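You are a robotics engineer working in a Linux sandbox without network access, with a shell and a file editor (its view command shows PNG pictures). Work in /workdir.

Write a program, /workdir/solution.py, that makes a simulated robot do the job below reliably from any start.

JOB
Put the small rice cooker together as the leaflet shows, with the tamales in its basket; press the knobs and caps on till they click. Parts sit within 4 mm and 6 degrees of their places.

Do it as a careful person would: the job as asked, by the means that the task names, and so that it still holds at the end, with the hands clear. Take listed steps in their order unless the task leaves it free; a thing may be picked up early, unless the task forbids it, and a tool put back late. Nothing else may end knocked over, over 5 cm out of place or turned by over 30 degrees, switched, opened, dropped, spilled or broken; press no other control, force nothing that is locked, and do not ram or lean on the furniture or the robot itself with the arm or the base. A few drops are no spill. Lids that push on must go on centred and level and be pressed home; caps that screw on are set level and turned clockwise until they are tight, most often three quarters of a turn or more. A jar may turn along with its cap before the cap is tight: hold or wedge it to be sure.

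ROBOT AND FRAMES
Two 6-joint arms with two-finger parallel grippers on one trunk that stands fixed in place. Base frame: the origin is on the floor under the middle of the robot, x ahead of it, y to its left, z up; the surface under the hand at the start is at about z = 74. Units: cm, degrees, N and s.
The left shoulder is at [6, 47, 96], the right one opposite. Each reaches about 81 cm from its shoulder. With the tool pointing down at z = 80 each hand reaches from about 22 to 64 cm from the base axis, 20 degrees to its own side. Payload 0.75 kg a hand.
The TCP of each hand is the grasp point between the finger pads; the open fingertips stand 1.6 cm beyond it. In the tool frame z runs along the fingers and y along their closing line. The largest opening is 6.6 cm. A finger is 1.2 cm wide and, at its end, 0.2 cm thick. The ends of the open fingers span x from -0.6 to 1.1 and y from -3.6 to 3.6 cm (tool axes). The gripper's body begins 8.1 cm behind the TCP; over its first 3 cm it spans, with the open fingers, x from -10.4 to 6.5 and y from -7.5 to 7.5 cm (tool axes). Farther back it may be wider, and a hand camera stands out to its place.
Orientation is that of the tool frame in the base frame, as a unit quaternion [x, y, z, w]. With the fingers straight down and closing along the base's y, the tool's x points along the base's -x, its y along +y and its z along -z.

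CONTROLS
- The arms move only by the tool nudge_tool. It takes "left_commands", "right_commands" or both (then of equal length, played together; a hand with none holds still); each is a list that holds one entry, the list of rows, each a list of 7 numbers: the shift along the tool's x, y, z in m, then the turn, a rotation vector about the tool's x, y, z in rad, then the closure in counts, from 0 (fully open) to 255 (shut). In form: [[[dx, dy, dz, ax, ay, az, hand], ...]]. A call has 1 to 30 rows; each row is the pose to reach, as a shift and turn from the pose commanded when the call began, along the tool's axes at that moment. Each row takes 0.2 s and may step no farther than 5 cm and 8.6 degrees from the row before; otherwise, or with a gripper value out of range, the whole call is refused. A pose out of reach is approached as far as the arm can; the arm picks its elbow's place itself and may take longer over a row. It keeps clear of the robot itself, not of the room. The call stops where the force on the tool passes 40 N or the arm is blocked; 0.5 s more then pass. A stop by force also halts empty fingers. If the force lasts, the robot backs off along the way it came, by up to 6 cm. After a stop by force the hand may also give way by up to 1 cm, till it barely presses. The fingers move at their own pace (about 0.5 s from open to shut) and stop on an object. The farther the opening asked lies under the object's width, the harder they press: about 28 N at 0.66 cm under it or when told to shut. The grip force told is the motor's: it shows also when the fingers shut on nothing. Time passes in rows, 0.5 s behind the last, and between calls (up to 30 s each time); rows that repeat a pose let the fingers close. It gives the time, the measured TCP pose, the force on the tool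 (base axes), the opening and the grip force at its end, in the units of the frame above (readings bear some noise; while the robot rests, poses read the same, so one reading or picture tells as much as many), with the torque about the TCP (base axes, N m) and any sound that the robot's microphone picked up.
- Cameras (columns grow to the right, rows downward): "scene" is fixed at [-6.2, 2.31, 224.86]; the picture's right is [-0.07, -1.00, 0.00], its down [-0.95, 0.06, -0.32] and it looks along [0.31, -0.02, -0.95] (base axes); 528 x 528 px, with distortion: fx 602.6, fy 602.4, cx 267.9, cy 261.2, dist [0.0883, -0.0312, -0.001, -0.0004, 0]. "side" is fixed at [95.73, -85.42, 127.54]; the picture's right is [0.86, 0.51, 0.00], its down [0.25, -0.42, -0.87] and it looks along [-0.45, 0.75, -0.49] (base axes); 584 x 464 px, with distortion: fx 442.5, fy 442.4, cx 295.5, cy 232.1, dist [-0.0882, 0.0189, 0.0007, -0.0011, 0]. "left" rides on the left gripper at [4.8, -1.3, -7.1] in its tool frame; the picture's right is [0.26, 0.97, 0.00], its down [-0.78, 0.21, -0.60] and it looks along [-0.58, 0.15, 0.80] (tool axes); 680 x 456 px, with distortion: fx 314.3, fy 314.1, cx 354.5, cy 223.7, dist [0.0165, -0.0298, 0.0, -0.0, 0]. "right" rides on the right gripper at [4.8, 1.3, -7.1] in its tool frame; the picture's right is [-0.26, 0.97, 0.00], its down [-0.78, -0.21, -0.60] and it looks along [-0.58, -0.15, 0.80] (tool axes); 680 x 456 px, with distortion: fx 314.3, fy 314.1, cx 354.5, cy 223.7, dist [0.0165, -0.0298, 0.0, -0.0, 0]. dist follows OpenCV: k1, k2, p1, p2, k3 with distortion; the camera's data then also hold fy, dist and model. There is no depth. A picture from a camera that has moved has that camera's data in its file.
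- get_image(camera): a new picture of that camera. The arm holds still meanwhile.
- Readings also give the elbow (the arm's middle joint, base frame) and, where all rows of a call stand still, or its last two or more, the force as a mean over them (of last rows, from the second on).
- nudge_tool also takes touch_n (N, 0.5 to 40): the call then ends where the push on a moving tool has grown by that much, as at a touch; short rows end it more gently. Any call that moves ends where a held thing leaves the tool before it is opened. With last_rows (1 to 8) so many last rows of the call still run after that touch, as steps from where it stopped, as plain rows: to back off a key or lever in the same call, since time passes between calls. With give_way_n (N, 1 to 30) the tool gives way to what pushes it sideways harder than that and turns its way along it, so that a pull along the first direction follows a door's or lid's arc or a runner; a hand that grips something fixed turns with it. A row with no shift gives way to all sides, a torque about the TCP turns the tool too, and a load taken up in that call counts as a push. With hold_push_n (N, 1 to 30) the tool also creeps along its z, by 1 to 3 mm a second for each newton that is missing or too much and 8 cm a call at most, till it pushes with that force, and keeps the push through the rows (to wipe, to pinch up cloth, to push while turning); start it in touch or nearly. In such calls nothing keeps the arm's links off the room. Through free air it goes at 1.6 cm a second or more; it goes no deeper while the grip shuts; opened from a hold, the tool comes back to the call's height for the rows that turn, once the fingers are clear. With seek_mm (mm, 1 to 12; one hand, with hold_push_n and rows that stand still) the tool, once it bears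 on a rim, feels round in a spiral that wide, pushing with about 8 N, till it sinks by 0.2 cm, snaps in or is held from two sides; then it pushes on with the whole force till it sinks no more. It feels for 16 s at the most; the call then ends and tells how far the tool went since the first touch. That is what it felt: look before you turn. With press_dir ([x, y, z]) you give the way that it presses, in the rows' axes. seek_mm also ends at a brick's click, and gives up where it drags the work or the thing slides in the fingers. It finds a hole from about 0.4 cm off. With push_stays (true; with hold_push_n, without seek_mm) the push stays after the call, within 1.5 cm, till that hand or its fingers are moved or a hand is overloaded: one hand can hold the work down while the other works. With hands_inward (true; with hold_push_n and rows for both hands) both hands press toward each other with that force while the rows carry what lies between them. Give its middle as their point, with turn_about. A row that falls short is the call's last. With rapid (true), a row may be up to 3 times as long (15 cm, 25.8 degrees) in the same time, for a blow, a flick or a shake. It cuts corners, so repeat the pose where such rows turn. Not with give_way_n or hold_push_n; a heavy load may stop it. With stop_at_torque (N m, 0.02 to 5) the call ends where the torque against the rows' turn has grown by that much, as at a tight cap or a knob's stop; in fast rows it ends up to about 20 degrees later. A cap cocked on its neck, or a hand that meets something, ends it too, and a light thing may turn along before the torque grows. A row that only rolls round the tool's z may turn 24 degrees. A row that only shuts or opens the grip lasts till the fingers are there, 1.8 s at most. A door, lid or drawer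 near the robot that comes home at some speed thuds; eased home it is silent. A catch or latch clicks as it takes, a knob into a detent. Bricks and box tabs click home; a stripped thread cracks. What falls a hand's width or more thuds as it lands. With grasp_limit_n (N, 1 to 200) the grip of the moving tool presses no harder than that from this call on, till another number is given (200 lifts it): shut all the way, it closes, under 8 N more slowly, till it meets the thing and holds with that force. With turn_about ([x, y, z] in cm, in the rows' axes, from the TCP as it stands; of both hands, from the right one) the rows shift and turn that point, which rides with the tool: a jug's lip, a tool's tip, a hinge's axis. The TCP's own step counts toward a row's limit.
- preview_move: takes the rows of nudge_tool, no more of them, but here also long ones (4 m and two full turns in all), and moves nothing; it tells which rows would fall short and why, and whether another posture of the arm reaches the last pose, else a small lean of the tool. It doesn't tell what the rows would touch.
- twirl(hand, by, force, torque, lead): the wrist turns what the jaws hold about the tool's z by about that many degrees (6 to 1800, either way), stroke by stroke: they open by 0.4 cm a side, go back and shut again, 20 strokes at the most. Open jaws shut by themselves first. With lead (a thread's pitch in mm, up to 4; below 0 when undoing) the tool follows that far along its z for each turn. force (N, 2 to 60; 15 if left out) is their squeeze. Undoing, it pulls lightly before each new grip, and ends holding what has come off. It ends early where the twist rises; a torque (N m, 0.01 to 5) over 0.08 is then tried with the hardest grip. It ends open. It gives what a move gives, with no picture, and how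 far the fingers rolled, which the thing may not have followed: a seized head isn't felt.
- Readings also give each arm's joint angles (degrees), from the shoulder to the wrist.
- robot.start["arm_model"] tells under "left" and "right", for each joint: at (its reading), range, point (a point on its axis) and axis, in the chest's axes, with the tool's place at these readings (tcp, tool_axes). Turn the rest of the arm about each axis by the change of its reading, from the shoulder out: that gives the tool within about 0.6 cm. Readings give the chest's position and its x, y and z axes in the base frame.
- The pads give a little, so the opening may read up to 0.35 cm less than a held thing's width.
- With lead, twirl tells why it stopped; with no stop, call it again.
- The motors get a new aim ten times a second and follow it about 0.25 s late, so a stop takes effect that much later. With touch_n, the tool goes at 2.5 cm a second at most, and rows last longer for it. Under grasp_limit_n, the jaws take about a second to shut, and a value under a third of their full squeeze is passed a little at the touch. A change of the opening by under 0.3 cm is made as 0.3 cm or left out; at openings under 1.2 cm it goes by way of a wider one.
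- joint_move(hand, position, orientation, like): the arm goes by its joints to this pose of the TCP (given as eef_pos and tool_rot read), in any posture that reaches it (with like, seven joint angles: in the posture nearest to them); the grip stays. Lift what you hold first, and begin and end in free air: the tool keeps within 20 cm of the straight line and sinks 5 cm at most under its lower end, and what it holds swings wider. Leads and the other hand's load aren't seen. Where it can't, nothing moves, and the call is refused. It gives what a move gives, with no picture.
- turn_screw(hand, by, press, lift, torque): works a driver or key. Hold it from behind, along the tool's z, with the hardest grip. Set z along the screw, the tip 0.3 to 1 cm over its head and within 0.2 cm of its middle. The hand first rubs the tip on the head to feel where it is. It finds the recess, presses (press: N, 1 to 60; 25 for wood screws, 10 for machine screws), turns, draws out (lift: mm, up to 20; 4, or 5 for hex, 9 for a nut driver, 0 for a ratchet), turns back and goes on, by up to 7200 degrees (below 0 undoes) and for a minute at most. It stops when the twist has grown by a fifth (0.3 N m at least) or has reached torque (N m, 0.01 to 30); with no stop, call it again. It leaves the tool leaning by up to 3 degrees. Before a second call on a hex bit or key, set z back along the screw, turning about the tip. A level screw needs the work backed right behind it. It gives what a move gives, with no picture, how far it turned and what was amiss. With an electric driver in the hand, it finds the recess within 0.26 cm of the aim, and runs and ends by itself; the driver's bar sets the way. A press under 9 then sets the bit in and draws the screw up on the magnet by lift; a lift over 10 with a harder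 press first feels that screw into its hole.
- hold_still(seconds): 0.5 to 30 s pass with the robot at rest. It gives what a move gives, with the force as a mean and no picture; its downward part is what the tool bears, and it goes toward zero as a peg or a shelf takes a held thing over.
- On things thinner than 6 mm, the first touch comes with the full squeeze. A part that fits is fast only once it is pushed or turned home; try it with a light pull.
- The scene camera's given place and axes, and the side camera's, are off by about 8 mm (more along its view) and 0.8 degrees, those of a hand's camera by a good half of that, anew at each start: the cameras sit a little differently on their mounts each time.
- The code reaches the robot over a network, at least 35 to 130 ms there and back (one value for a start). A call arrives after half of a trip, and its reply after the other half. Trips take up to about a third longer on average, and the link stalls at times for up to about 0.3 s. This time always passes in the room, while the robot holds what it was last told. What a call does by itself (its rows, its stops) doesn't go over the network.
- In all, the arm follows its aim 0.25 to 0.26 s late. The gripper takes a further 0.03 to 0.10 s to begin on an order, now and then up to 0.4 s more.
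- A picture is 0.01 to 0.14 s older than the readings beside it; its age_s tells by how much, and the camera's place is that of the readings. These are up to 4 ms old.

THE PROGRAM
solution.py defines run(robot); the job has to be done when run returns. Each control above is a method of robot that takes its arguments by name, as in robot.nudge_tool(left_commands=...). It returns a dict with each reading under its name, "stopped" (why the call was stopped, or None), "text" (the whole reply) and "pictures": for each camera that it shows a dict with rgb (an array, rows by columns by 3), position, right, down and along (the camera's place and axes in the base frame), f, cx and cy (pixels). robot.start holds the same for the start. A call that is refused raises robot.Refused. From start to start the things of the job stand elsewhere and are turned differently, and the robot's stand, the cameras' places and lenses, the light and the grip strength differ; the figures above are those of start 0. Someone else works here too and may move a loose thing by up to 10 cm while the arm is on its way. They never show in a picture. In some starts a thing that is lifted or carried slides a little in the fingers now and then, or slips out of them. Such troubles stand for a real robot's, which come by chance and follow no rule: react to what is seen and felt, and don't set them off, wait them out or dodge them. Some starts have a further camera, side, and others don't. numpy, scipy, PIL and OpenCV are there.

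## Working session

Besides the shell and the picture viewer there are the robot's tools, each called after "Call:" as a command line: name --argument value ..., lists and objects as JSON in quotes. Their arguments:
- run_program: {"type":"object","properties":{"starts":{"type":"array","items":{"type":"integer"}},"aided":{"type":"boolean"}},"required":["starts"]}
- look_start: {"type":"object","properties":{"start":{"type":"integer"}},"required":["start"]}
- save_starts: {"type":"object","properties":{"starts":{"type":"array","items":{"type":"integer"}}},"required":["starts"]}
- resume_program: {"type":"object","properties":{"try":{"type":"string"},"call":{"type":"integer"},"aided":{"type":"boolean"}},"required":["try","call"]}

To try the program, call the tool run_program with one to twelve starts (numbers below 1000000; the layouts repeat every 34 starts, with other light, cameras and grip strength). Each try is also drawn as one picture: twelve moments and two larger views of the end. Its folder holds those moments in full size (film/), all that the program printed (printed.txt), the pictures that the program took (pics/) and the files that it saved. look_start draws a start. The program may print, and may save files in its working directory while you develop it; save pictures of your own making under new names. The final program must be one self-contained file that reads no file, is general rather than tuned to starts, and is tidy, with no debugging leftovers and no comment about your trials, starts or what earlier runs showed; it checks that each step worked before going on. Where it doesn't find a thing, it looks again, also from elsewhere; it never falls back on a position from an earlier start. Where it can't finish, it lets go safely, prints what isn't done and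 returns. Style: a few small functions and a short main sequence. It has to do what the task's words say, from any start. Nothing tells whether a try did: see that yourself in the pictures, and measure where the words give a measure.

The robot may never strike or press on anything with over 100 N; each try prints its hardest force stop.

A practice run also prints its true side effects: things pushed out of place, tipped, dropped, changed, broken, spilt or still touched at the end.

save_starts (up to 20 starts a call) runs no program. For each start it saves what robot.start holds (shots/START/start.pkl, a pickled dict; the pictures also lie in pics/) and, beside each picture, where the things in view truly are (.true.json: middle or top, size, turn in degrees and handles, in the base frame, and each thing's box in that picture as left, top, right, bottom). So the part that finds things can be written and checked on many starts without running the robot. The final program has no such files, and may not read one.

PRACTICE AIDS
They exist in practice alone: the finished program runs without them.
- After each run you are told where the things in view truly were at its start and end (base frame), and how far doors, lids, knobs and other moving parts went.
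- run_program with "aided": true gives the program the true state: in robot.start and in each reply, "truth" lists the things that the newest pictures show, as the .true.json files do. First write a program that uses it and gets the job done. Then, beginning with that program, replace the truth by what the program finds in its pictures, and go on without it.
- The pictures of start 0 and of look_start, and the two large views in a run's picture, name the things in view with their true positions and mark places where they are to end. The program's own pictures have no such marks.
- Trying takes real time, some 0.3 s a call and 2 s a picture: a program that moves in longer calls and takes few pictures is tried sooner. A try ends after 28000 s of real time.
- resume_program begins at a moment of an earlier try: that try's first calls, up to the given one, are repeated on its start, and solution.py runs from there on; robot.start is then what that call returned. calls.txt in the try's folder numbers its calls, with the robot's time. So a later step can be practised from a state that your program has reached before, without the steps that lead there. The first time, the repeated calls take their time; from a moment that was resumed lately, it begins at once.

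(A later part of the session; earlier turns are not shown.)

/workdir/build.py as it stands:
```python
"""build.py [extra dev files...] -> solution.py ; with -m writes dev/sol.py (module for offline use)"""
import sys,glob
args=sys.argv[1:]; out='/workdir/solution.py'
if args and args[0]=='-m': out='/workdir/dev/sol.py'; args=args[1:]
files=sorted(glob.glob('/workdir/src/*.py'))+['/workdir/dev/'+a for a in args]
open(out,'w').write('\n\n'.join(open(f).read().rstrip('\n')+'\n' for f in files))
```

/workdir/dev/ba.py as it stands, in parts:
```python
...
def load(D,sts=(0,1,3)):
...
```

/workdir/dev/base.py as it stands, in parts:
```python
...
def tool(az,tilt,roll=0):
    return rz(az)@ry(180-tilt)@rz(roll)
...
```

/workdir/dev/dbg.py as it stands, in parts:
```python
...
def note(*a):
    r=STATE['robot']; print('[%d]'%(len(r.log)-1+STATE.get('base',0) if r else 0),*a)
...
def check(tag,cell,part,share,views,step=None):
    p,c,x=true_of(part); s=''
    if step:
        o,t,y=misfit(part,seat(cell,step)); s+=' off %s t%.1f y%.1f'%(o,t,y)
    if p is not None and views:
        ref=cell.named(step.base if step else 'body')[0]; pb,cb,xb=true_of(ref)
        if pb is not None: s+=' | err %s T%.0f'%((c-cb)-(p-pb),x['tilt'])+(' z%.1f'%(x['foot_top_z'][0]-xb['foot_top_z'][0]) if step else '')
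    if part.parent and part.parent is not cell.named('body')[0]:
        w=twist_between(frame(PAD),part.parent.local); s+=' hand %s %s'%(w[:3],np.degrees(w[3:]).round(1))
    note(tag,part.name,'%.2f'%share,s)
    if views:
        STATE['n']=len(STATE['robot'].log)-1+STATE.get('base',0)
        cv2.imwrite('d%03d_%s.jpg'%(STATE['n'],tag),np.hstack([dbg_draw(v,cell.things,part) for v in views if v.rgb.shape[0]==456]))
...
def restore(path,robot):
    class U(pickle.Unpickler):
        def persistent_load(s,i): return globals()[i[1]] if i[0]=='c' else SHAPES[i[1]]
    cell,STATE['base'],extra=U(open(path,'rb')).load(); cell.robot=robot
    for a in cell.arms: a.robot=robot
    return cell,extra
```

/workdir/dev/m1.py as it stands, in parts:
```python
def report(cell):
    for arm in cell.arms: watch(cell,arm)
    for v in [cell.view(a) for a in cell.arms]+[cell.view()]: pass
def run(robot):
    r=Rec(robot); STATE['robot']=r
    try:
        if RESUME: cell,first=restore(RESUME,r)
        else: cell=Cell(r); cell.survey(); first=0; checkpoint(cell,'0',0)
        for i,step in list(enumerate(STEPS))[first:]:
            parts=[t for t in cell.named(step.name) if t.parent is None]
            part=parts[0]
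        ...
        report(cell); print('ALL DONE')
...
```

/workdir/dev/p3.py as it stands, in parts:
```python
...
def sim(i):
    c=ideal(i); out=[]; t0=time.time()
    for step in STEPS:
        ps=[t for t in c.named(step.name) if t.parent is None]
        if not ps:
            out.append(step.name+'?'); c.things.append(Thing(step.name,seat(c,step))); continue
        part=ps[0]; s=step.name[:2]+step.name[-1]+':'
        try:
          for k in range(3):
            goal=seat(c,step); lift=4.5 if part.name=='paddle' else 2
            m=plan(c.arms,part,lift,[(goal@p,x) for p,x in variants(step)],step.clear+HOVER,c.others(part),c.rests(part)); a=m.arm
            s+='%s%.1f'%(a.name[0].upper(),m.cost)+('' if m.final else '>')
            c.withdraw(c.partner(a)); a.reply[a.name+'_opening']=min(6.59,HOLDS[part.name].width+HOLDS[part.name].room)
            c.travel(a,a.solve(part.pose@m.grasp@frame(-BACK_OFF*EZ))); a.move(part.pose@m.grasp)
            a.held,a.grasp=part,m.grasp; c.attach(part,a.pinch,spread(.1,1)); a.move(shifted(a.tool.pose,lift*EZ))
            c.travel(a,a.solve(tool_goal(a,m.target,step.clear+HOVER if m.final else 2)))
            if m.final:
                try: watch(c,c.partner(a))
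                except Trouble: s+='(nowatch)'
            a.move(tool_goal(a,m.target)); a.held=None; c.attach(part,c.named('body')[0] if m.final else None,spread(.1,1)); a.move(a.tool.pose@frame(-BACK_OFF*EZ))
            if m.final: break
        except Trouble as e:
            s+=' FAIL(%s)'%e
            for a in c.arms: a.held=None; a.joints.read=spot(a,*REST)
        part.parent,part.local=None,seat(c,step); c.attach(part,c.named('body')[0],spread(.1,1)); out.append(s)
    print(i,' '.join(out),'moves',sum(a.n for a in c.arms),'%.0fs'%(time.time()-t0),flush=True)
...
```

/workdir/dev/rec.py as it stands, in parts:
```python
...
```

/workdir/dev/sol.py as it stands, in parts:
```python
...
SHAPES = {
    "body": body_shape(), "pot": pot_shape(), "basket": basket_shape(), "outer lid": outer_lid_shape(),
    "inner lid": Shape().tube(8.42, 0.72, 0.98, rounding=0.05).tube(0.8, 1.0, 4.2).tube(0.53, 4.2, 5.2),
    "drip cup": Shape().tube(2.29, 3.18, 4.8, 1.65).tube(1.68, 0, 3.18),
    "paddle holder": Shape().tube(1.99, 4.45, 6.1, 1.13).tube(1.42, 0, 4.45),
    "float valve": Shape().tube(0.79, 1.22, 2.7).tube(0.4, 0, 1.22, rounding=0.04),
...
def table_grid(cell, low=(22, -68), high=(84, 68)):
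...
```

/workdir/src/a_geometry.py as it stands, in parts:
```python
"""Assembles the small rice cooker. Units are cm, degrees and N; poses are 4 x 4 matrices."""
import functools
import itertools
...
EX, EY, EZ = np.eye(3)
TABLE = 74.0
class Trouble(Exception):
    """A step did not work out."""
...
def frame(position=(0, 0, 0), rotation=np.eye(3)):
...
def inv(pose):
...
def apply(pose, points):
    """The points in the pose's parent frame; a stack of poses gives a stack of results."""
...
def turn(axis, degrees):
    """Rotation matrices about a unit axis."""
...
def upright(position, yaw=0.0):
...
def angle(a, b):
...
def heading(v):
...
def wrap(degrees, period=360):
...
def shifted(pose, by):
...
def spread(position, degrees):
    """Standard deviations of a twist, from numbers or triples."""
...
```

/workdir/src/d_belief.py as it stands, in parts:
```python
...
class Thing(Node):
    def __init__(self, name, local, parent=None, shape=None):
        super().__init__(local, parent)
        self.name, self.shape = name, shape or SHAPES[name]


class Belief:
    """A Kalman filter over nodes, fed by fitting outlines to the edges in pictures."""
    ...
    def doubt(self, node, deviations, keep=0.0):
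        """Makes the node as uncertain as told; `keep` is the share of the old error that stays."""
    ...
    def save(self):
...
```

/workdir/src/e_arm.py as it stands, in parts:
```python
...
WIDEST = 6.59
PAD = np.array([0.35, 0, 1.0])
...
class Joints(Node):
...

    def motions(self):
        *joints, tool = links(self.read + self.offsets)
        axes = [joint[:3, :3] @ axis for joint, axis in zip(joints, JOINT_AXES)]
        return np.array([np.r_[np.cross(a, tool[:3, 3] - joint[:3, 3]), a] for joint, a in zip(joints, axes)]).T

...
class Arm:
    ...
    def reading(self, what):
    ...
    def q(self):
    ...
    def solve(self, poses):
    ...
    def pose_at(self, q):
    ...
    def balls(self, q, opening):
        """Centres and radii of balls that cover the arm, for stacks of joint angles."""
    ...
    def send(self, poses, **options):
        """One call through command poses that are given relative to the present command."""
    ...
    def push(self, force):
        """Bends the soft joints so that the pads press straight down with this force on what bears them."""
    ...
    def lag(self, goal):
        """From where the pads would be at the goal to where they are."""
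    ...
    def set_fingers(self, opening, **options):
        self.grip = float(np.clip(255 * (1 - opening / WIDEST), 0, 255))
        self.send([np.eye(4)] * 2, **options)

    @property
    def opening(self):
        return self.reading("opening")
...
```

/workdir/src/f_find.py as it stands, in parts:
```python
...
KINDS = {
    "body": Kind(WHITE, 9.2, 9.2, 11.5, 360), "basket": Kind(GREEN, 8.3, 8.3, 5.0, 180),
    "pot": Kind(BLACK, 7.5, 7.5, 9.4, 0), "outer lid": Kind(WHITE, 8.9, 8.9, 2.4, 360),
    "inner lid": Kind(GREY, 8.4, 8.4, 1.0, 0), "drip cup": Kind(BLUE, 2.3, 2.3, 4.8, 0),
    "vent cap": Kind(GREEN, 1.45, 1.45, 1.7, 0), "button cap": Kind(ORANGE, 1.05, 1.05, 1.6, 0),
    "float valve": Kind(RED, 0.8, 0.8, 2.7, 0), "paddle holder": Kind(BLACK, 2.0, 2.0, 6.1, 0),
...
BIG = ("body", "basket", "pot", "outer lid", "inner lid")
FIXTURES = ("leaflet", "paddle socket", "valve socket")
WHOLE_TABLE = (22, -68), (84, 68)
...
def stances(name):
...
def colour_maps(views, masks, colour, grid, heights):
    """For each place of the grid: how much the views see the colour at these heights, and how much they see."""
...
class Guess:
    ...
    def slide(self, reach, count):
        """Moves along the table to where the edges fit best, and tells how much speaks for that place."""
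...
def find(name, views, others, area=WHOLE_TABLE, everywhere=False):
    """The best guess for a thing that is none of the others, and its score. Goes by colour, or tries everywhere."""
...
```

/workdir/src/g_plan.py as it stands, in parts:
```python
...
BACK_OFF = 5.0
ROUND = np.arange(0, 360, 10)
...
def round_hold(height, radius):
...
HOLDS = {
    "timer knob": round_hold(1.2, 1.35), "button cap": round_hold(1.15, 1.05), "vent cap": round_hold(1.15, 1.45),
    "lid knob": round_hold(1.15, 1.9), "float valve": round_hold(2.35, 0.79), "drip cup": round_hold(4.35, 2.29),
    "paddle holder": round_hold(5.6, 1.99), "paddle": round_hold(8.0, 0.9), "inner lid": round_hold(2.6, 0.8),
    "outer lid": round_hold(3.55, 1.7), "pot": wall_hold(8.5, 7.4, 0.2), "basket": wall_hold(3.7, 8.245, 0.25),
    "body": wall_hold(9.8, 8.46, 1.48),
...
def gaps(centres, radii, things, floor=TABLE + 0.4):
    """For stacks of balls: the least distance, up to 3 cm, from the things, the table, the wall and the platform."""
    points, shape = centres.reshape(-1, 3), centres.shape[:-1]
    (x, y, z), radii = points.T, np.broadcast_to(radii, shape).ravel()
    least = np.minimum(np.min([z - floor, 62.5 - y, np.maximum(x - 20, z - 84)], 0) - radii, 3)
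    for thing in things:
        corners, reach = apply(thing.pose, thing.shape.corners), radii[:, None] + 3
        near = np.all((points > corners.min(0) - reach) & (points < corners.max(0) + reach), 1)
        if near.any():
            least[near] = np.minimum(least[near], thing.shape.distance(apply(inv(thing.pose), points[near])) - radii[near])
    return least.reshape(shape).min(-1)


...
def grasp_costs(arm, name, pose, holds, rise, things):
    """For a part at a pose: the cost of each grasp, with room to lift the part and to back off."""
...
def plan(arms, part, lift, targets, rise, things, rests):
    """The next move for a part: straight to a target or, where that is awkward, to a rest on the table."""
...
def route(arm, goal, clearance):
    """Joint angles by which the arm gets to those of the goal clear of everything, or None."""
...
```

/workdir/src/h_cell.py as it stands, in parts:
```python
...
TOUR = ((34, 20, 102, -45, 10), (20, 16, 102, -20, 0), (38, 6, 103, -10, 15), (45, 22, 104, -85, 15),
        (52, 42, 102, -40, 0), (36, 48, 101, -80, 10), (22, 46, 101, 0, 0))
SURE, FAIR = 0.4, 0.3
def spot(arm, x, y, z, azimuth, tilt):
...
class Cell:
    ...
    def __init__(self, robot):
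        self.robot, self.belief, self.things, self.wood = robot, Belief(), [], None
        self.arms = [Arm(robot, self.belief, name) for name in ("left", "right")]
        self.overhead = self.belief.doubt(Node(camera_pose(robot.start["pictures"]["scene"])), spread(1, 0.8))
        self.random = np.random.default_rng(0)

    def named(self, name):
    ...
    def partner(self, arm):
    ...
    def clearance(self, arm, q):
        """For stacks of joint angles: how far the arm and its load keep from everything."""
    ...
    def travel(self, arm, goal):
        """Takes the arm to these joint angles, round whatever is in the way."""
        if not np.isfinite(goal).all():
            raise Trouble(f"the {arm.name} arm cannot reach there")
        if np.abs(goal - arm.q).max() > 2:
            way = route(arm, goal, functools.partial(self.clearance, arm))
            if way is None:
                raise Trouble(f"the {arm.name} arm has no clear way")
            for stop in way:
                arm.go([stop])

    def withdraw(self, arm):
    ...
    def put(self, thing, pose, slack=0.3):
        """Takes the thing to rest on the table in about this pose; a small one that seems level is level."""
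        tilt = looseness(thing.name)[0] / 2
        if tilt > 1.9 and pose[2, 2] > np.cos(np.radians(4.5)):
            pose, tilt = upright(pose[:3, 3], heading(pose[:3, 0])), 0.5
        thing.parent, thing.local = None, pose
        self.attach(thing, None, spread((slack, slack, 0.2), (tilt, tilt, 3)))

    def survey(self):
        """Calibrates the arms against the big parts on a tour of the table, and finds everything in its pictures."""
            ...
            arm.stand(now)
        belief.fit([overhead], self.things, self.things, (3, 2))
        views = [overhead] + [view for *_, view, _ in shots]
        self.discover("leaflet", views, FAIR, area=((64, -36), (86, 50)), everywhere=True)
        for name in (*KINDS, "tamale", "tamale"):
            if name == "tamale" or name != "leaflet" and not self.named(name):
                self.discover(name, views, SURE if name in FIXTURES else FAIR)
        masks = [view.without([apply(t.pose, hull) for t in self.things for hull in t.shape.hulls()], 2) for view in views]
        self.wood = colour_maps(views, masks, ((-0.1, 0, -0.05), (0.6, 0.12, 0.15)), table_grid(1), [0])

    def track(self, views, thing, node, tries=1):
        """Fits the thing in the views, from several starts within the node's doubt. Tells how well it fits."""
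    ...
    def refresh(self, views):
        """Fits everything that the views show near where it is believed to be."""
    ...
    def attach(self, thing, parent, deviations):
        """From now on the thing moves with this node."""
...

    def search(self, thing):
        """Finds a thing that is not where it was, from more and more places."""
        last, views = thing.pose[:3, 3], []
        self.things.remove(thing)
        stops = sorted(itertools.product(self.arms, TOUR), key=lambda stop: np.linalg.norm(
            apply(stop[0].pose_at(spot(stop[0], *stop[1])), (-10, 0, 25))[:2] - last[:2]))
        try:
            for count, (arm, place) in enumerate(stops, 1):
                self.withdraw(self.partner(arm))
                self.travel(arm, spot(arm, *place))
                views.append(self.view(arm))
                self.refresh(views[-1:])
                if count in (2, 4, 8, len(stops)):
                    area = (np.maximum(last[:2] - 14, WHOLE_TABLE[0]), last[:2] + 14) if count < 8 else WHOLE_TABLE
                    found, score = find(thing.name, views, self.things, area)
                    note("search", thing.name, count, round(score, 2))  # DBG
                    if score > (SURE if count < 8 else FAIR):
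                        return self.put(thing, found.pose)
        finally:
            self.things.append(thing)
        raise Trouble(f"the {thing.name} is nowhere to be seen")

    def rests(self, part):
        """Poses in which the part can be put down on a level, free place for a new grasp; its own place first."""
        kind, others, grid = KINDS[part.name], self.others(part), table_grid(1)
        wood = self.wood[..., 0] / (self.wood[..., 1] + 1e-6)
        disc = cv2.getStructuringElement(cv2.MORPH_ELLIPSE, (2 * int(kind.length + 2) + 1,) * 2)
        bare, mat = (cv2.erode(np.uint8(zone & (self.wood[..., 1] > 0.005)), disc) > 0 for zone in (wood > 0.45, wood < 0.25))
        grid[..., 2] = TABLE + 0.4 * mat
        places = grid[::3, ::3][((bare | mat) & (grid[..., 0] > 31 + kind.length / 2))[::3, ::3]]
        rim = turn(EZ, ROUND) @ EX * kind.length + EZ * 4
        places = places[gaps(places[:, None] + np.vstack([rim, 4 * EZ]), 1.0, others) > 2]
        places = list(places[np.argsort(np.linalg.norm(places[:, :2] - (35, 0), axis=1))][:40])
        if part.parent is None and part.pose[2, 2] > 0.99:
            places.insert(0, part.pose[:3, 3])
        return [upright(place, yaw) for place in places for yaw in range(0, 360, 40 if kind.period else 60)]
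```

```bash
cd /workdir; ls v | head -50; ls runs/012_start8 | grep -v '^d[0-9]' | head -40; python - <<'E'
import pickle,numpy as np,glob
for run in sorted(glob.glob('runs/012*')):
    log=pickle.load(open(run+'/log.pkl','rb'))
    for i,(n,k,o,t) in enumerate(log):
        if o.get('stopped'): print(run[5:],i,o['stopped'][:150])
E
```

```text
a.png
a1.png
a2.2.png
b.png
c.png
d.png
m0.png
m1.png
m2.png
m3.png
m4.png
m5.png
calls.txt
ck_0.pkl
ck_1.pkl
ck_10.pkl
ck_11.pkl
ck_12.pkl
ck_13.pkl
ck_14.pkl
ck_15.pkl
ck_2.pkl
ck_3.pkl
ck_4.pkl
ck_5.pkl
ck_6.pkl
ck_7.pkl
ck_8.pkl
ck_9.pkl
film
film.png
log.pkl
pics
printed.txt
ref.pkl
solution.py
012_start0 452 stopped in row 2 (right hand): the force on the tool passed its limit at 40 N (the readings are from after the stop); the commanded pose is now the me
012_start0 496 stopped in row 5 (right hand): the force on the tool passed its limit at 40 N (the readings are from after the stop); the commanded pose is now the me
012_start5 71 stopped in row 2 (left hand): the force on the tool passed its limit at 41 N (the readings are from after the stop); the commanded pose is now the mea
012_start8 273 stopped in row 1 (left hand): the force on the tool passed its limit at 40 N (the readings are from after the stop); the commanded pose is now the mea
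012_start9 373 stopped in row 1 (right hand): the force on the tool passed its limit at 40 N (the readings are from after the stop); the commanded pose is now the me
012_start9 386 stopped in row 2 (right hand): the force on the tool passed its limit at 40 N (the readings are from after the stop); the commanded pose is now the me
```

```bash
cd /workdir; python - <<'E'
import re
p='src/g_plan.py'; s=open(p).read()
s=s.replace('''"timer knob": round_hold(1.2, 1.35), "button cap": round_hold(1.15, 1.05), "vent cap": round_hold(1.15, 1.45),
    "lid knob": round_hold(1.15, 1.9),''','''"timer knob": round_hold(1.45, 1.35), "button cap": round_hold(1.38, 1.05), "vent cap": round_hold(1.4, 1.45),
    "lid knob": round_hold(1.4, 1.9),''')
s=s.replace("np.maximum(x - 20, z - 84)","np.maximum(x - 19.3, z - 83.5)")
open(p,'w').write(s)

p='src/e_arm.py'; s=open(p).read()
s=s.replace('''        self.grip = float(np.clip(255 * (1 - opening / WIDEST), 0, 255))
        self.send([np.eye(4)] * 2, **options)
''','''        self.grip = float(np.clip(255 * (1 - opening / WIDEST), 0, 255))
        for _ in range(3):
            with contextlib.suppress(Trouble):
                return self.send([np.eye(4)] * 2, **options)
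''')
open(p,'w').write(s)
p='src/a_geometry.py'; s=open(p).read()
s=s.replace("import functools","import contextlib\nimport functools")
open(p,'w').write(s)

p='src/h_cell.py'; s=open(p).read()
s=s.replace('''        self.robot, self.belief, self.things, self.wood = robot, Belief(), [], None
''','''        self.robot, self.belief, self.things, self.lost = robot, Belief(), [], set()
        self.wood, self.homes = None, []
''')
s=s.replace('''            way = route(arm, goal, functools.partial(self.clearance, arm))
            if way is None:
                raise Trouble(f"the {arm.name} arm has no clear way")
''','''            way = route(arm, goal, functools.partial(self.clearance, arm))
            if way is None:
                raise Trouble(f"the {arm.name} arm has no clear way")
''')
s=s.replace('''        thing.parent, thing.local = None, pose
        self.attach(thing, None, spread((slack, slack, 0.2), (tilt, tilt, 3)))
''','''        thing.parent, thing.local = None, pose
        self.attach(thing, None, spread((slack, slack, 0.2), (tilt, tilt, 3)))
        self.lost.discard(thing)
''')
a=s.index('    def search(self, thing):')
s=s[:a]+'''    def search(self, thing):
        """Finds a thing that is not where it was, from more and more places."""
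        last, views, known = thing.pose[:3, 3], [], self.others(thing)
        stops = sorted(itertools.product(self.arms, TOUR), key=lambda stop: np.linalg.norm(
            apply(stop[0].pose_at(spot(stop[0], *stop[1])), (-10, 0, 25))[:2] - last[:2]))
        for count, (arm, place) in enumerate(stops, 1):
            with contextlib.suppress(Trouble):
                self.withdraw(self.partner(arm))
                self.travel(arm, spot(arm, *place))
                views.append(self.view(arm))
                self.refresh(views[-1:])
            if count in (2, 4, 8, len(stops)) and views:
                area = (np.maximum(last[:2] - 14, WHOLE_TABLE[0]), last[:2] + 14) if count < 8 else WHOLE_TABLE
                found, score = find(thing.name, views, [other for other in known if not other.rides_on(thing)], area)
                note("search", thing.name, count, round(score, 2))  # DBG
                if score > (SURE if count < len(stops) else FAIR):
                    self.things = [*known, thing]
                    return self.put(thing, found.pose)
        raise Trouble(f"the {thing.name} is nowhere to be seen")

    def rests(self, part):
        """Poses in which the part can be put down on a level, free place for a new grasp; its own place first."""
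        others, grid, options = self.others(part), table_grid(1), []
        wood, seen = self.wood[..., 0] / (self.wood[..., 1] + 1e-6), self.wood[..., 1] > 0.005
        for stance in stances(part.name):
            if stance.odds < 1 and part.pose[2, 2] > 0.7 or stance.odds == 1 and part.name in TOP_HEAVY:
                continue
            disc = cv2.getStructuringElement(cv2.MORPH_ELLIPSE, (2 * int(stance.length + 2) + 1,) * 2)
            bare, mat = (cv2.erode(np.uint8(zone & seen), disc) > 0 for zone in (wood > 0.45, wood < 0.25))
            grid[..., 2] = TABLE + 0.4 * mat
            places = np.vstack([grid[::3, ::3][((bare | mat) & (grid[..., 0] > 31 + stance.length / 2))[::3, ::3]], *self.homes])
            rim = turn(EZ, ROUND) @ EX * stance.length
            places = places[gaps(places[:, None] + np.vstack([rim, rim / 2, 0 * EZ]) + 2 * EZ, 0.5, others, 0) > 1.5]
            away = np.linalg.norm(places[:, None, :2] - [(35, 0), part.pose[:2, 3]], axis=2)
            order = np.where(away[:, 1] < 1, 0, away[:, 0])
            yaws = range(0, 360, 30 if KINDS[part.name].period or stance.odds < 1 else 60)
            options += [(order[i], [upright(places[i], yaw) @ stance.pose for yaw in yaws]) for i in np.argsort(order)[:40]]
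        return [pose for _, poses in sorted(options, key=lambda option: option[0]) for pose in poses]
'''
s=s.replace('''        self.wood = colour_maps(''','''        self.homes = [thing.pose[:3, 3] for thing in self.things if thing.pose[2, 2] > 0.9999 and thing.name not in FIXTURES]
        self.wood = colour_maps(''')
open(p,'w').write(s)

p='src/d_belief.py'; s=open(p).read()
s=s.replace('''    def motions(self):
        """The twists, in the parent's axes, that go with the node's six unknowns."""
''','''    def rides_on(self, node):
        return self is node or bool(self.parent and self.parent.rides_on(node))

    def motions(self):
        """The twists, in the parent's axes, that go with the node's six unknowns."""
''')
open(p,'w').write(s)
p='src/f_find.py'; s=open(p).read()
s=s.replace('''FIXTURES = (''','''TOP_HEAVY = ("paddle", "float valve")
FIXTURES = (''')
open(p,'w').write(s)
E
cat > src/i_job.py <<'E'
# ---------------------------------------------------------------- handling

# A part, the one that bears it, its place on that and its turn against the body; the height over that place
# where it has to find its way in, the height where it is clear of everything, and whether it clicks.
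Step = namedtuple("Step", "name base offset yaw entry clear click")
STEPS = (
    Step("timer knob", "body", (-2.6, -12.9, 4.04), 0, 0.78, 0.9, True),
    Step("button cap", "body", (2.6, -12.9, 4.04), 0, 0.78, 0.9, True),
    Step("pot", "body", (0, 0, 3.98), 0, 7.45, 7.6, False),
    Step("basket", "pot", (0, 0, 8.63), 0, 0.6, 0.8, False),
    Step("tamale", "basket", (0, 4.24, 1.2), 0, 0.0, 0.5, False),
    Step("tamale", "basket", (0, -4.24, 1.2), 0, 0.0, 0.5, False),
    Step("tamale", "basket", (0, 0, 1.2), 0, 0.0, 0.5, False),
    Step("inner lid", "basket", (0, 0, 4.28), 0, 0.7, 0.8, False),
    Step("outer lid", "inner lid", (0, 0, 0.2), 0, 2.0, 4.2, False),
    Step("float valve", "outer lid", (-5.5, 0, 1.15), 0, 1.22, 1.3, False),
    Step("vent cap", "outer lid", (5.5, 0, 2.4), 0, 0.9, 1.2, True),
    Step("lid knob", "inner lid", (0, 0, 4.2), 0, 0.9, 1.0, True),
    Step("paddle holder", "body", (9.3, -8.4, 3.95), 0, 4.45, 4.5, False),
    Step("drip cup", "body", (-9.3, -8.4, 5.22), 0, 3.18, 3.2, False),
    Step("paddle", "paddle holder", (0, 0, 0.45), 47.9, 5.65, 5.8, False),
)
HOVER = 2.4

# Where a part is tried, three times a look, relative to where it is believed to go in.
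PECKS = np.vstack([np.zeros((2, 3)), turn(EZ, 137.5 * np.arange(16)) @ EX * np.linspace(0.08, 0.25, 16)[:, None]])


def seat(things, step):
    """Where the part belongs, going by where the part that bears it now is."""
    base, body = (next(thing for thing in things if thing.name == name) for name in (step.base, "body"))
    axes = body.pose[:3, :3]
    if step.base in ("basket", "outer lid"):
        axes = axes @ turn(EZ, wrap(heading((inv(body.pose) @ base.pose)[:3, 0]), KINDS[step.base].period))
    return frame(base.pose[:3, 3], axes) @ upright(step.offset, step.yaw)


def variants(step):
    """The poses, relative to the seat, in which the part may be let go, and how little each is liked."""
    turns = [upright((0, 0, 0), yaw) for yaw in range(0, 360, KINDS[step.name].period or 10)]
    if step.name != "tamale":
        return [(shifted(pose, 0.4 * EZ * (step.name == "pot")), 0.0) for pose in turns]
    return [(frame((0, 0, drop + 0.011 * abs(lean)), turn(EX, lean)) @ pose, abs(lean) / 12 + 2 * drop)
            for pose in turns for lean in range(-21, 22, 7) for drop in (0.05, 0.45)]


def misfit(part, goal):
    """The part's offset from the goal, its tilt and its turn against it."""
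    local, period = inv(goal) @ part.pose, KINDS[part.name].period
    return local[:3, 3], angle(local[:3, 2], EZ), wrap(heading(local[:3, 0]), period) if period else 0.0


def tool_goal(arm, target, rise=0.0):
    """The tool pose that brings the held part, as it now sits in the fingers, over the target."""
    part, target = arm.held, shifted(target, rise * EZ)
    held = inv(arm.tool.pose) @ part.pose
    if not KINDS[part.name].period:
        target = target @ upright((0, 0, 0), heading((arm.grasp @ held)[:3, 0]))
    return target @ inv(held)


def holding(arm):
    return arm.held is not None and arm.opening > HOLDS[arm.held.name].width / 2


def pick(cell, part, move, lift):
    """Takes the part up, after seeing that it is still where it was."""
    arm, hold = move.arm, HOLDS[part.name]
    cell.withdraw(cell.partner(arm))
    for room in (3.0, 2.0, 1.4, hold.room):
        opening = min(hold.width + max(room, hold.room), WIDEST)
        if gaps(*arm.balls(arm.solve(part.pose @ move.grasp), opening), cell.things, 0) > 0.3:
            break
    arm.set_fingers(opening)
    cell.travel(arm, arm.solve(part.pose @ move.grasp @ frame(-BACK_OFF * EZ)))
    cell.lost.add(part)
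    for _ in range(2):
        view = cell.view(arm)
        share = cell.track([view], part, part, 2)
        check("pick", cell, part, share, [view])  # DBG
        if share < FAIR:
            raise Trouble(f"the {part.name} is not where it was")
        cell.refresh([view])
        for _ in range(3):
            if np.linalg.norm(arm.lag(part.pose @ move.grasp)) > 0.22:
                arm.move(part.pose @ move.grasp)
    arm.set_fingers(0, grasp_limit_n=5 if part.name == "tamale" else 200)
    note("grip", arm.opening, arm.reading("finger_force"), arm.lag(part.pose @ move.grasp))  # DBG
    if not -0.55 < arm.opening - hold.width < 0.3 or arm.opening < hold.width / 2:
        arm.set_fingers(opening)
        raise Trouble(f"the fingers missed the {part.name}")
    aside = apply(inv(arm.tool.pose) @ part.pose @ move.grasp, PAD)[1]
    arm.pinch.local, arm.held, arm.grasp, arm.clicked = frame(PAD), part, move.grasp, False
    cell.attach(part, arm.pinch, spread(0.02, 0.1))
    part.local = shifted(part.local, -aside * EY)
    cell.belief.doubt(arm.pinch, spread(0.1, 1.5 if part.name in (*BIG, "tamale", "paddle") else 0.7))
    arm.move(shifted(arm.tool.pose, lift * EZ))
    examine(cell, arm, [cell.view(arm)])


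def examine(cell, arm, views):
    """Sees how the part sits in the fingers, allowing for more and more of a slide."""
    part, best = arm.held, (-1, None)
    before = cell.belief.save()
    for scale, tries in ((1, 2), (4, 5)):
        cell.belief.doubt(arm.pinch, scale * spread((0.1, 0.03, 0.1), 1.2 if part.name in BIG else (0.4, 1, 0.4)), 1)
        share = cell.track(views, part, arm.pinch, tries) - 0.015 * scale
        best = max(best, (share, cell.belief.save()), key=lambda option: option[0])
        cell.belief.restore(before)
        if share > SURE:
            break
    cell.belief.restore(best[1])
    cell.refresh(views)
    check("held", cell, part, best[0], views)  # DBG
    if best[0] < 0.2 or not holding(arm):
        raise Trouble(f"the {part.name} has slipped")


def watch(cell, arm):
    """Takes a hand to where its camera sees the whole cooker."""
    x, y, _ = cell.named("body")[0].pose[:3, 3]
    cell.travel(arm, spot(arm, x - 13, y * arm.side + 22, 105, -62, 30))


def look_over(cell, step, arm, eyes):
    """Sees anew where the cooker stands and how the part is held over it."""
    body, base, views = cell.named("body")[0], cell.named(step.base)[0], [cell.view(eye) for eye in eyes]
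    cell.belief.doubt(body, spread((0.05, 0.05, 0.01), (0.02, 0.02, 0.1)), 1)
    cell.belief.doubt(base, spread((0.03, 0.03, 0.01), (0.02, 0.02, 0.7 * (step.base == "outer lid"))), 1)
    share = max(cell.track(views, thing, thing, 2) for thing in {body, base})
    examine(cell, arm, views)
    check("over", cell, arm.held, share, views, step)  # DBG
    if share < FAIR:
        cell.lost.add(body)
        raise Trouble("the cooker is not where it was")


def peck(arm, goal, entry):
    """Comes down lightly on the entry, from just above. Tells whether the part has gone in."""
    def height():
        return arm.lag(goal)[2]

    arm.move(shifted(goal, (entry + 0.3) * EZ), 0.3)
    free = arm.reading("contact_force")[2]
    for _ in range(3):
        arm.move(shifted(goal, (entry - 0.6) * EZ), 0.2)
        note("peck", arm.lag(goal), "of", entry, "F", free, arm.reading("contact_force"))  # DBG
        if height() < entry - 0.3 or arm.reading("contact_force")[2] > free + 3:
            break
    return height() < entry - 0.3


def press_home(arm, goal):
    """Pushes harder and harder, as long as the part is well in, till it clicks."""
    for force in (8, 15, 21, 27):
        if not arm.clicked and arm.lag(goal)[2] < (0.6 if force == 8 else 0.4):
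            arm.push(force)
            note("push", force, arm.lag(goal), arm.reading("contact_force"))  # DBG
    arm.push(0)
    return arm.clicked


def insert(cell, step, arm, variant, eyes):
    """Lines the held part up from above, always ending on the way down, and tries round till it goes in."""
    def goal(rise=0.0):
        return tool_goal(arm, seat(cell.things, step) @ variant, rise)

    entry, refusals = step.entry - variant[2, 3], 0
    for offsets in PECKS.reshape(-1, 3, 3):
        for rise in (step.clear + 1.2, max(entry, 0) + 0.9):
            look_over(cell, step, arm, eyes)
            arm.move(goal(rise), 0.3)
        for offset in offsets:
            if entry <= 0 or peck(arm, shifted(goal(), offset), entry):
                for _ in range(3):
                    if arm.lag(goal())[2] > 0.2 and not arm.clicked:
                        arm.move(goal(), 0.3)
                check("down", cell, arm.held, 0, [], step)  # DBG
                if press_home(arm, goal()) if step.click else arm.lag(goal())[2] < 0.45:
                    return
                refusals += 1
                break
            arm.move(goal(entry + 1.0), 0.3)
        arm.move(goal(step.clear + HOVER))
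        if refusals > 1:
            break
    raise Trouble(f"the {step.name} does not go in")


def place(cell, step, arm, variant):
    """Puts the held part in its seat, lets go of it and looks how it has come to sit."""
    part, body, eyes = arm.held, cell.named("body")[0], [arm]
    cell.travel(arm, arm.solve(tool_goal(arm, seat(cell.things, step) @ variant, step.clear + HOVER)))
    if step.name in (*BIG, "tamale", "paddle"):
        watch(cell, cell.partner(arm))
        eyes.append(cell.partner(arm))
    insert(cell, step, arm, variant, eyes)
    part.parent, part.local = None, seat(cell.things, step) @ upright((0, 0, 0), heading(variant[:3, 0]))
    cell.attach(part, body, spread((0.2, 0.2, 0.15), (1.5, 1.5, 2.5)) if not step.click else spread(0.05, 0.5))
    part.clicked = step.click
    let_go(arm)
    cell.belief.doubt(body, spread((0.1, 0.1, 0.01), (0.02, 0.02, 0.3)), 1)
    views = [cell.view(eye) for eye in eyes]
    cell.refresh(views)
    share = cell.track(views, part, part, 4)
    check("placed", cell, part, share, views, step)  # DBG
    if share < FAIR and not step.click:
        raise Trouble(f"the {part.name} is not to be seen in its place")
    cell.lost.discard(part)


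def let_go(arm):
    hold, arm.held = HOLDS[arm.held.name], None
    arm.set_fingers(hold.width + hold.room)
    arm.move(arm.tool.pose @ frame(-BACK_OFF * EZ))


def set_down(cell, arm, target):
    """Puts the held part on the table."""
    part = arm.held
    cell.travel(arm, arm.solve(tool_goal(arm, target, HOVER)))
    with contextlib.suppress(Trouble):
        examine(cell, arm, [cell.view(arm)])
    arm.move(tool_goal(arm, target, 0.8))
    with contextlib.suppress(Trouble):
        for _ in range(3):
            if arm.lag(tool_goal(arm, target))[2] > 0.15:
                arm.move(tool_goal(arm, target, -0.1), 0.2)
    cell.put(part, target)
    let_go(arm)


def free_hand(cell, arm):
    """Puts down what the hand holds and takes it out from among the things."""
    arm.set_fingers(0 if arm.held else max(arm.opening, 1))
    if holding(arm):
        part, grasp = arm.held, np.array([arm.grasp, inv(arm.held.pose) @ arm.tool.pose])
        rest = min(cell.rests(part), key=lambda rest: grasp_costs(
            arm, part.name, rest, grasp, HOVER, cell.others(part)).clip(0, 50).sum())
        if cell.clearance(arm, arm.q[None])[0] < 0.5:
            arm.move(shifted(arm.tool.pose, 3 * EZ))
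        set_down(cell, arm, rest)
    elif arm.held:
        cell.attach(arm.held, cell.named("body")[0], spread(0.3, 3))
        let_go(arm)
    elif cell.clearance(arm, arm.q[None])[0] < 1.5:
        arm.move(arm.tool.pose @ frame(-BACK_OFF * EZ))


def recover(cell):
    """After trouble: frees the hands and finds what was lost sight of, on the cooker or on the table."""
    for arm in cell.arms:
        free_hand(cell, arm)
    for thing in sorted(cell.lost, key=lambda thing: thing.name != "body"):
        if thing.parent or thing.name == "body":
            for arm in cell.arms:
                watch(cell, arm)
            views = [cell.view(arm) for arm in cell.arms]
            cell.refresh(views)
            cell.belief.doubt(thing, spread(0.7, 4), 1)
            share = cell.track(views, thing, thing, 8)
            check("inspect", cell, thing, share, views)  # DBG
            if share > FAIR:
                cell.lost.discard(thing)
                continue
        cell.search(thing)


def seated(cell, step, part):
    offset, tilt, yaw = misfit(part, seat(cell.things, step))
    close = np.linalg.norm(offset[:2]) < 0.33 and abs(offset[2]) < 0.4 and max(tilt, abs(yaw)) < 4.5
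    return part.clicked if step.click else close


def next_move(cell, step, part):
    goal = seat(cell.things, step)
    lift = step.clear + 1 if part.parent else 4.5 if part.name == "paddle" else 2.0
    return plan(cell.arms, part, lift, [(goal @ pose, cost) for pose, cost in variants(step)], step.clear + HOVER,
                cell.others(part), cell.rests(part)), lift


def fit_part(cell, step, part):
    """Brings the part to its seat, in as many moves and attempts as it takes."""
    troubled = False
    for _ in range(10):
        try:
            if troubled:
                recover(cell)
            troubled = False
            if seated(cell, step, part):
                return
            move, lift = next_move(cell, step, part)
            variant = inv(seat(cell.things, step)) @ move.target
            note("plan", step.name, move.arm.name, round(move.cost, 2), move.final, "tilt", angle(move.grasp[:3, 2], -EZ).round(), "lean", angle(variant[:3, 2], EZ).round(), variant[2, 3].round(1))  # DBG
            pick(cell, part, move, lift)
            if move.final:
                place(cell, step, move.arm, variant)
            else:
                set_down(cell, move.arm, move.target)
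        except Trouble as trouble:
            note("TROUBLE", trouble)  # DBG
            troubled = True
    raise Trouble(f"the {part.name} could not be put in its place")
E
python - <<'E'
p='/workdir/src/d_belief.py'; s=open(p).read()
s=s.replace("self.name, self.shape = name, shape or SHAPES[name]","self.name, self.shape, self.clicked = name, shape or SHAPES[name], False")
open(p,'w').write(s)
for p in ('dev/dbg.py','dev/p3.py','dev/p4.py'):
    s=open('/workdir/'+p).read().replace('seat(cell,step)','seat(cell.things,step)').replace('seat(c,step)','seat(c.things,step)'); open('/workdir/'+p,'w').write(s)
E
python build.py -m rec.py dbg.py; cd dev; OMP_NUM_THREADS=1 python p3.py 0 1 14
```

```text
0 tib:L0.0 bup:L0.0 pot:L0.0 bat:R0.0 tae:L3.1 tae:L1.7 tae:L2.7 ind:R0.1 oud:L0.5 fle:L0.2 vep:R0.0 lib:L0.1 par:R0.0 drp:R1.0 pae:R0.2 moves 145 16s
1 tib:R0.0 bup:L0.0 pot:L0.0 bat:R0.0 tae:L3.1 tae:L1.8 tae:L2.5 ind:R0.0 oud:L0.5 fle:L0.2 vep:R0.0 lib:L0.1 par:R0.0 drp:R0.3 pae:R0.1 moves 146 15s
14 tib:L0.0 bup:L0.0 pot:L0.0 bat:R0.0 tae:L5.1 tae:L1.8 tae:L2.5 ind:R0.0 oud:L0.7 fle:L0.2 vep:R0.0 lib:L0.1 par:R0.0 drp:R0.3 pae: FAIL(no arm can take the paddle to its place) moves 137 19s
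```

```bash
cd /workdir; python - <<'E'
p='src/i_job.py'; s=open(p).read()
s=s.replace('''def free_hand(cell, arm):
    """Puts down what the hand holds and takes it out from among the things."""''','''def free_hand(cell, step, arm):
    """Puts down what the hand holds and takes it out from among the things."""''')
s=s.replace('''        cell.attach(arm.held, cell.named("body")[0], spread(0.3, 3))
        let_go(arm)
''','''        part, goal = arm.held, seat(cell.things, step)
        below = np.linalg.norm(misfit(part, goal)[0][:2]) < 2
        part.parent, part.local = None, goal if below else upright((*part.pose[:2, 3], TABLE))
        cell.attach(part, cell.named("body")[0] if below else None, spread(0.3, 3))
        let_go(arm)
''')
s=s.replace("def recover(cell):","def recover(cell, step):").replace("free_hand(cell, arm)","free_hand(cell, step, arm)").replace("recover(cell)","recover(cell, step)")
s=s.replace('''            if share > FAIR:
                cell.lost''','''            if share > (FAIR if thing.parent else SURE):
                cell.lost''')
open(p,'w').write(s)
E
python build.py rec.py dbg.py m1.py; python -c "import ast;ast.parse(open('solution.py').read())"
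```

```text
(no output)
```

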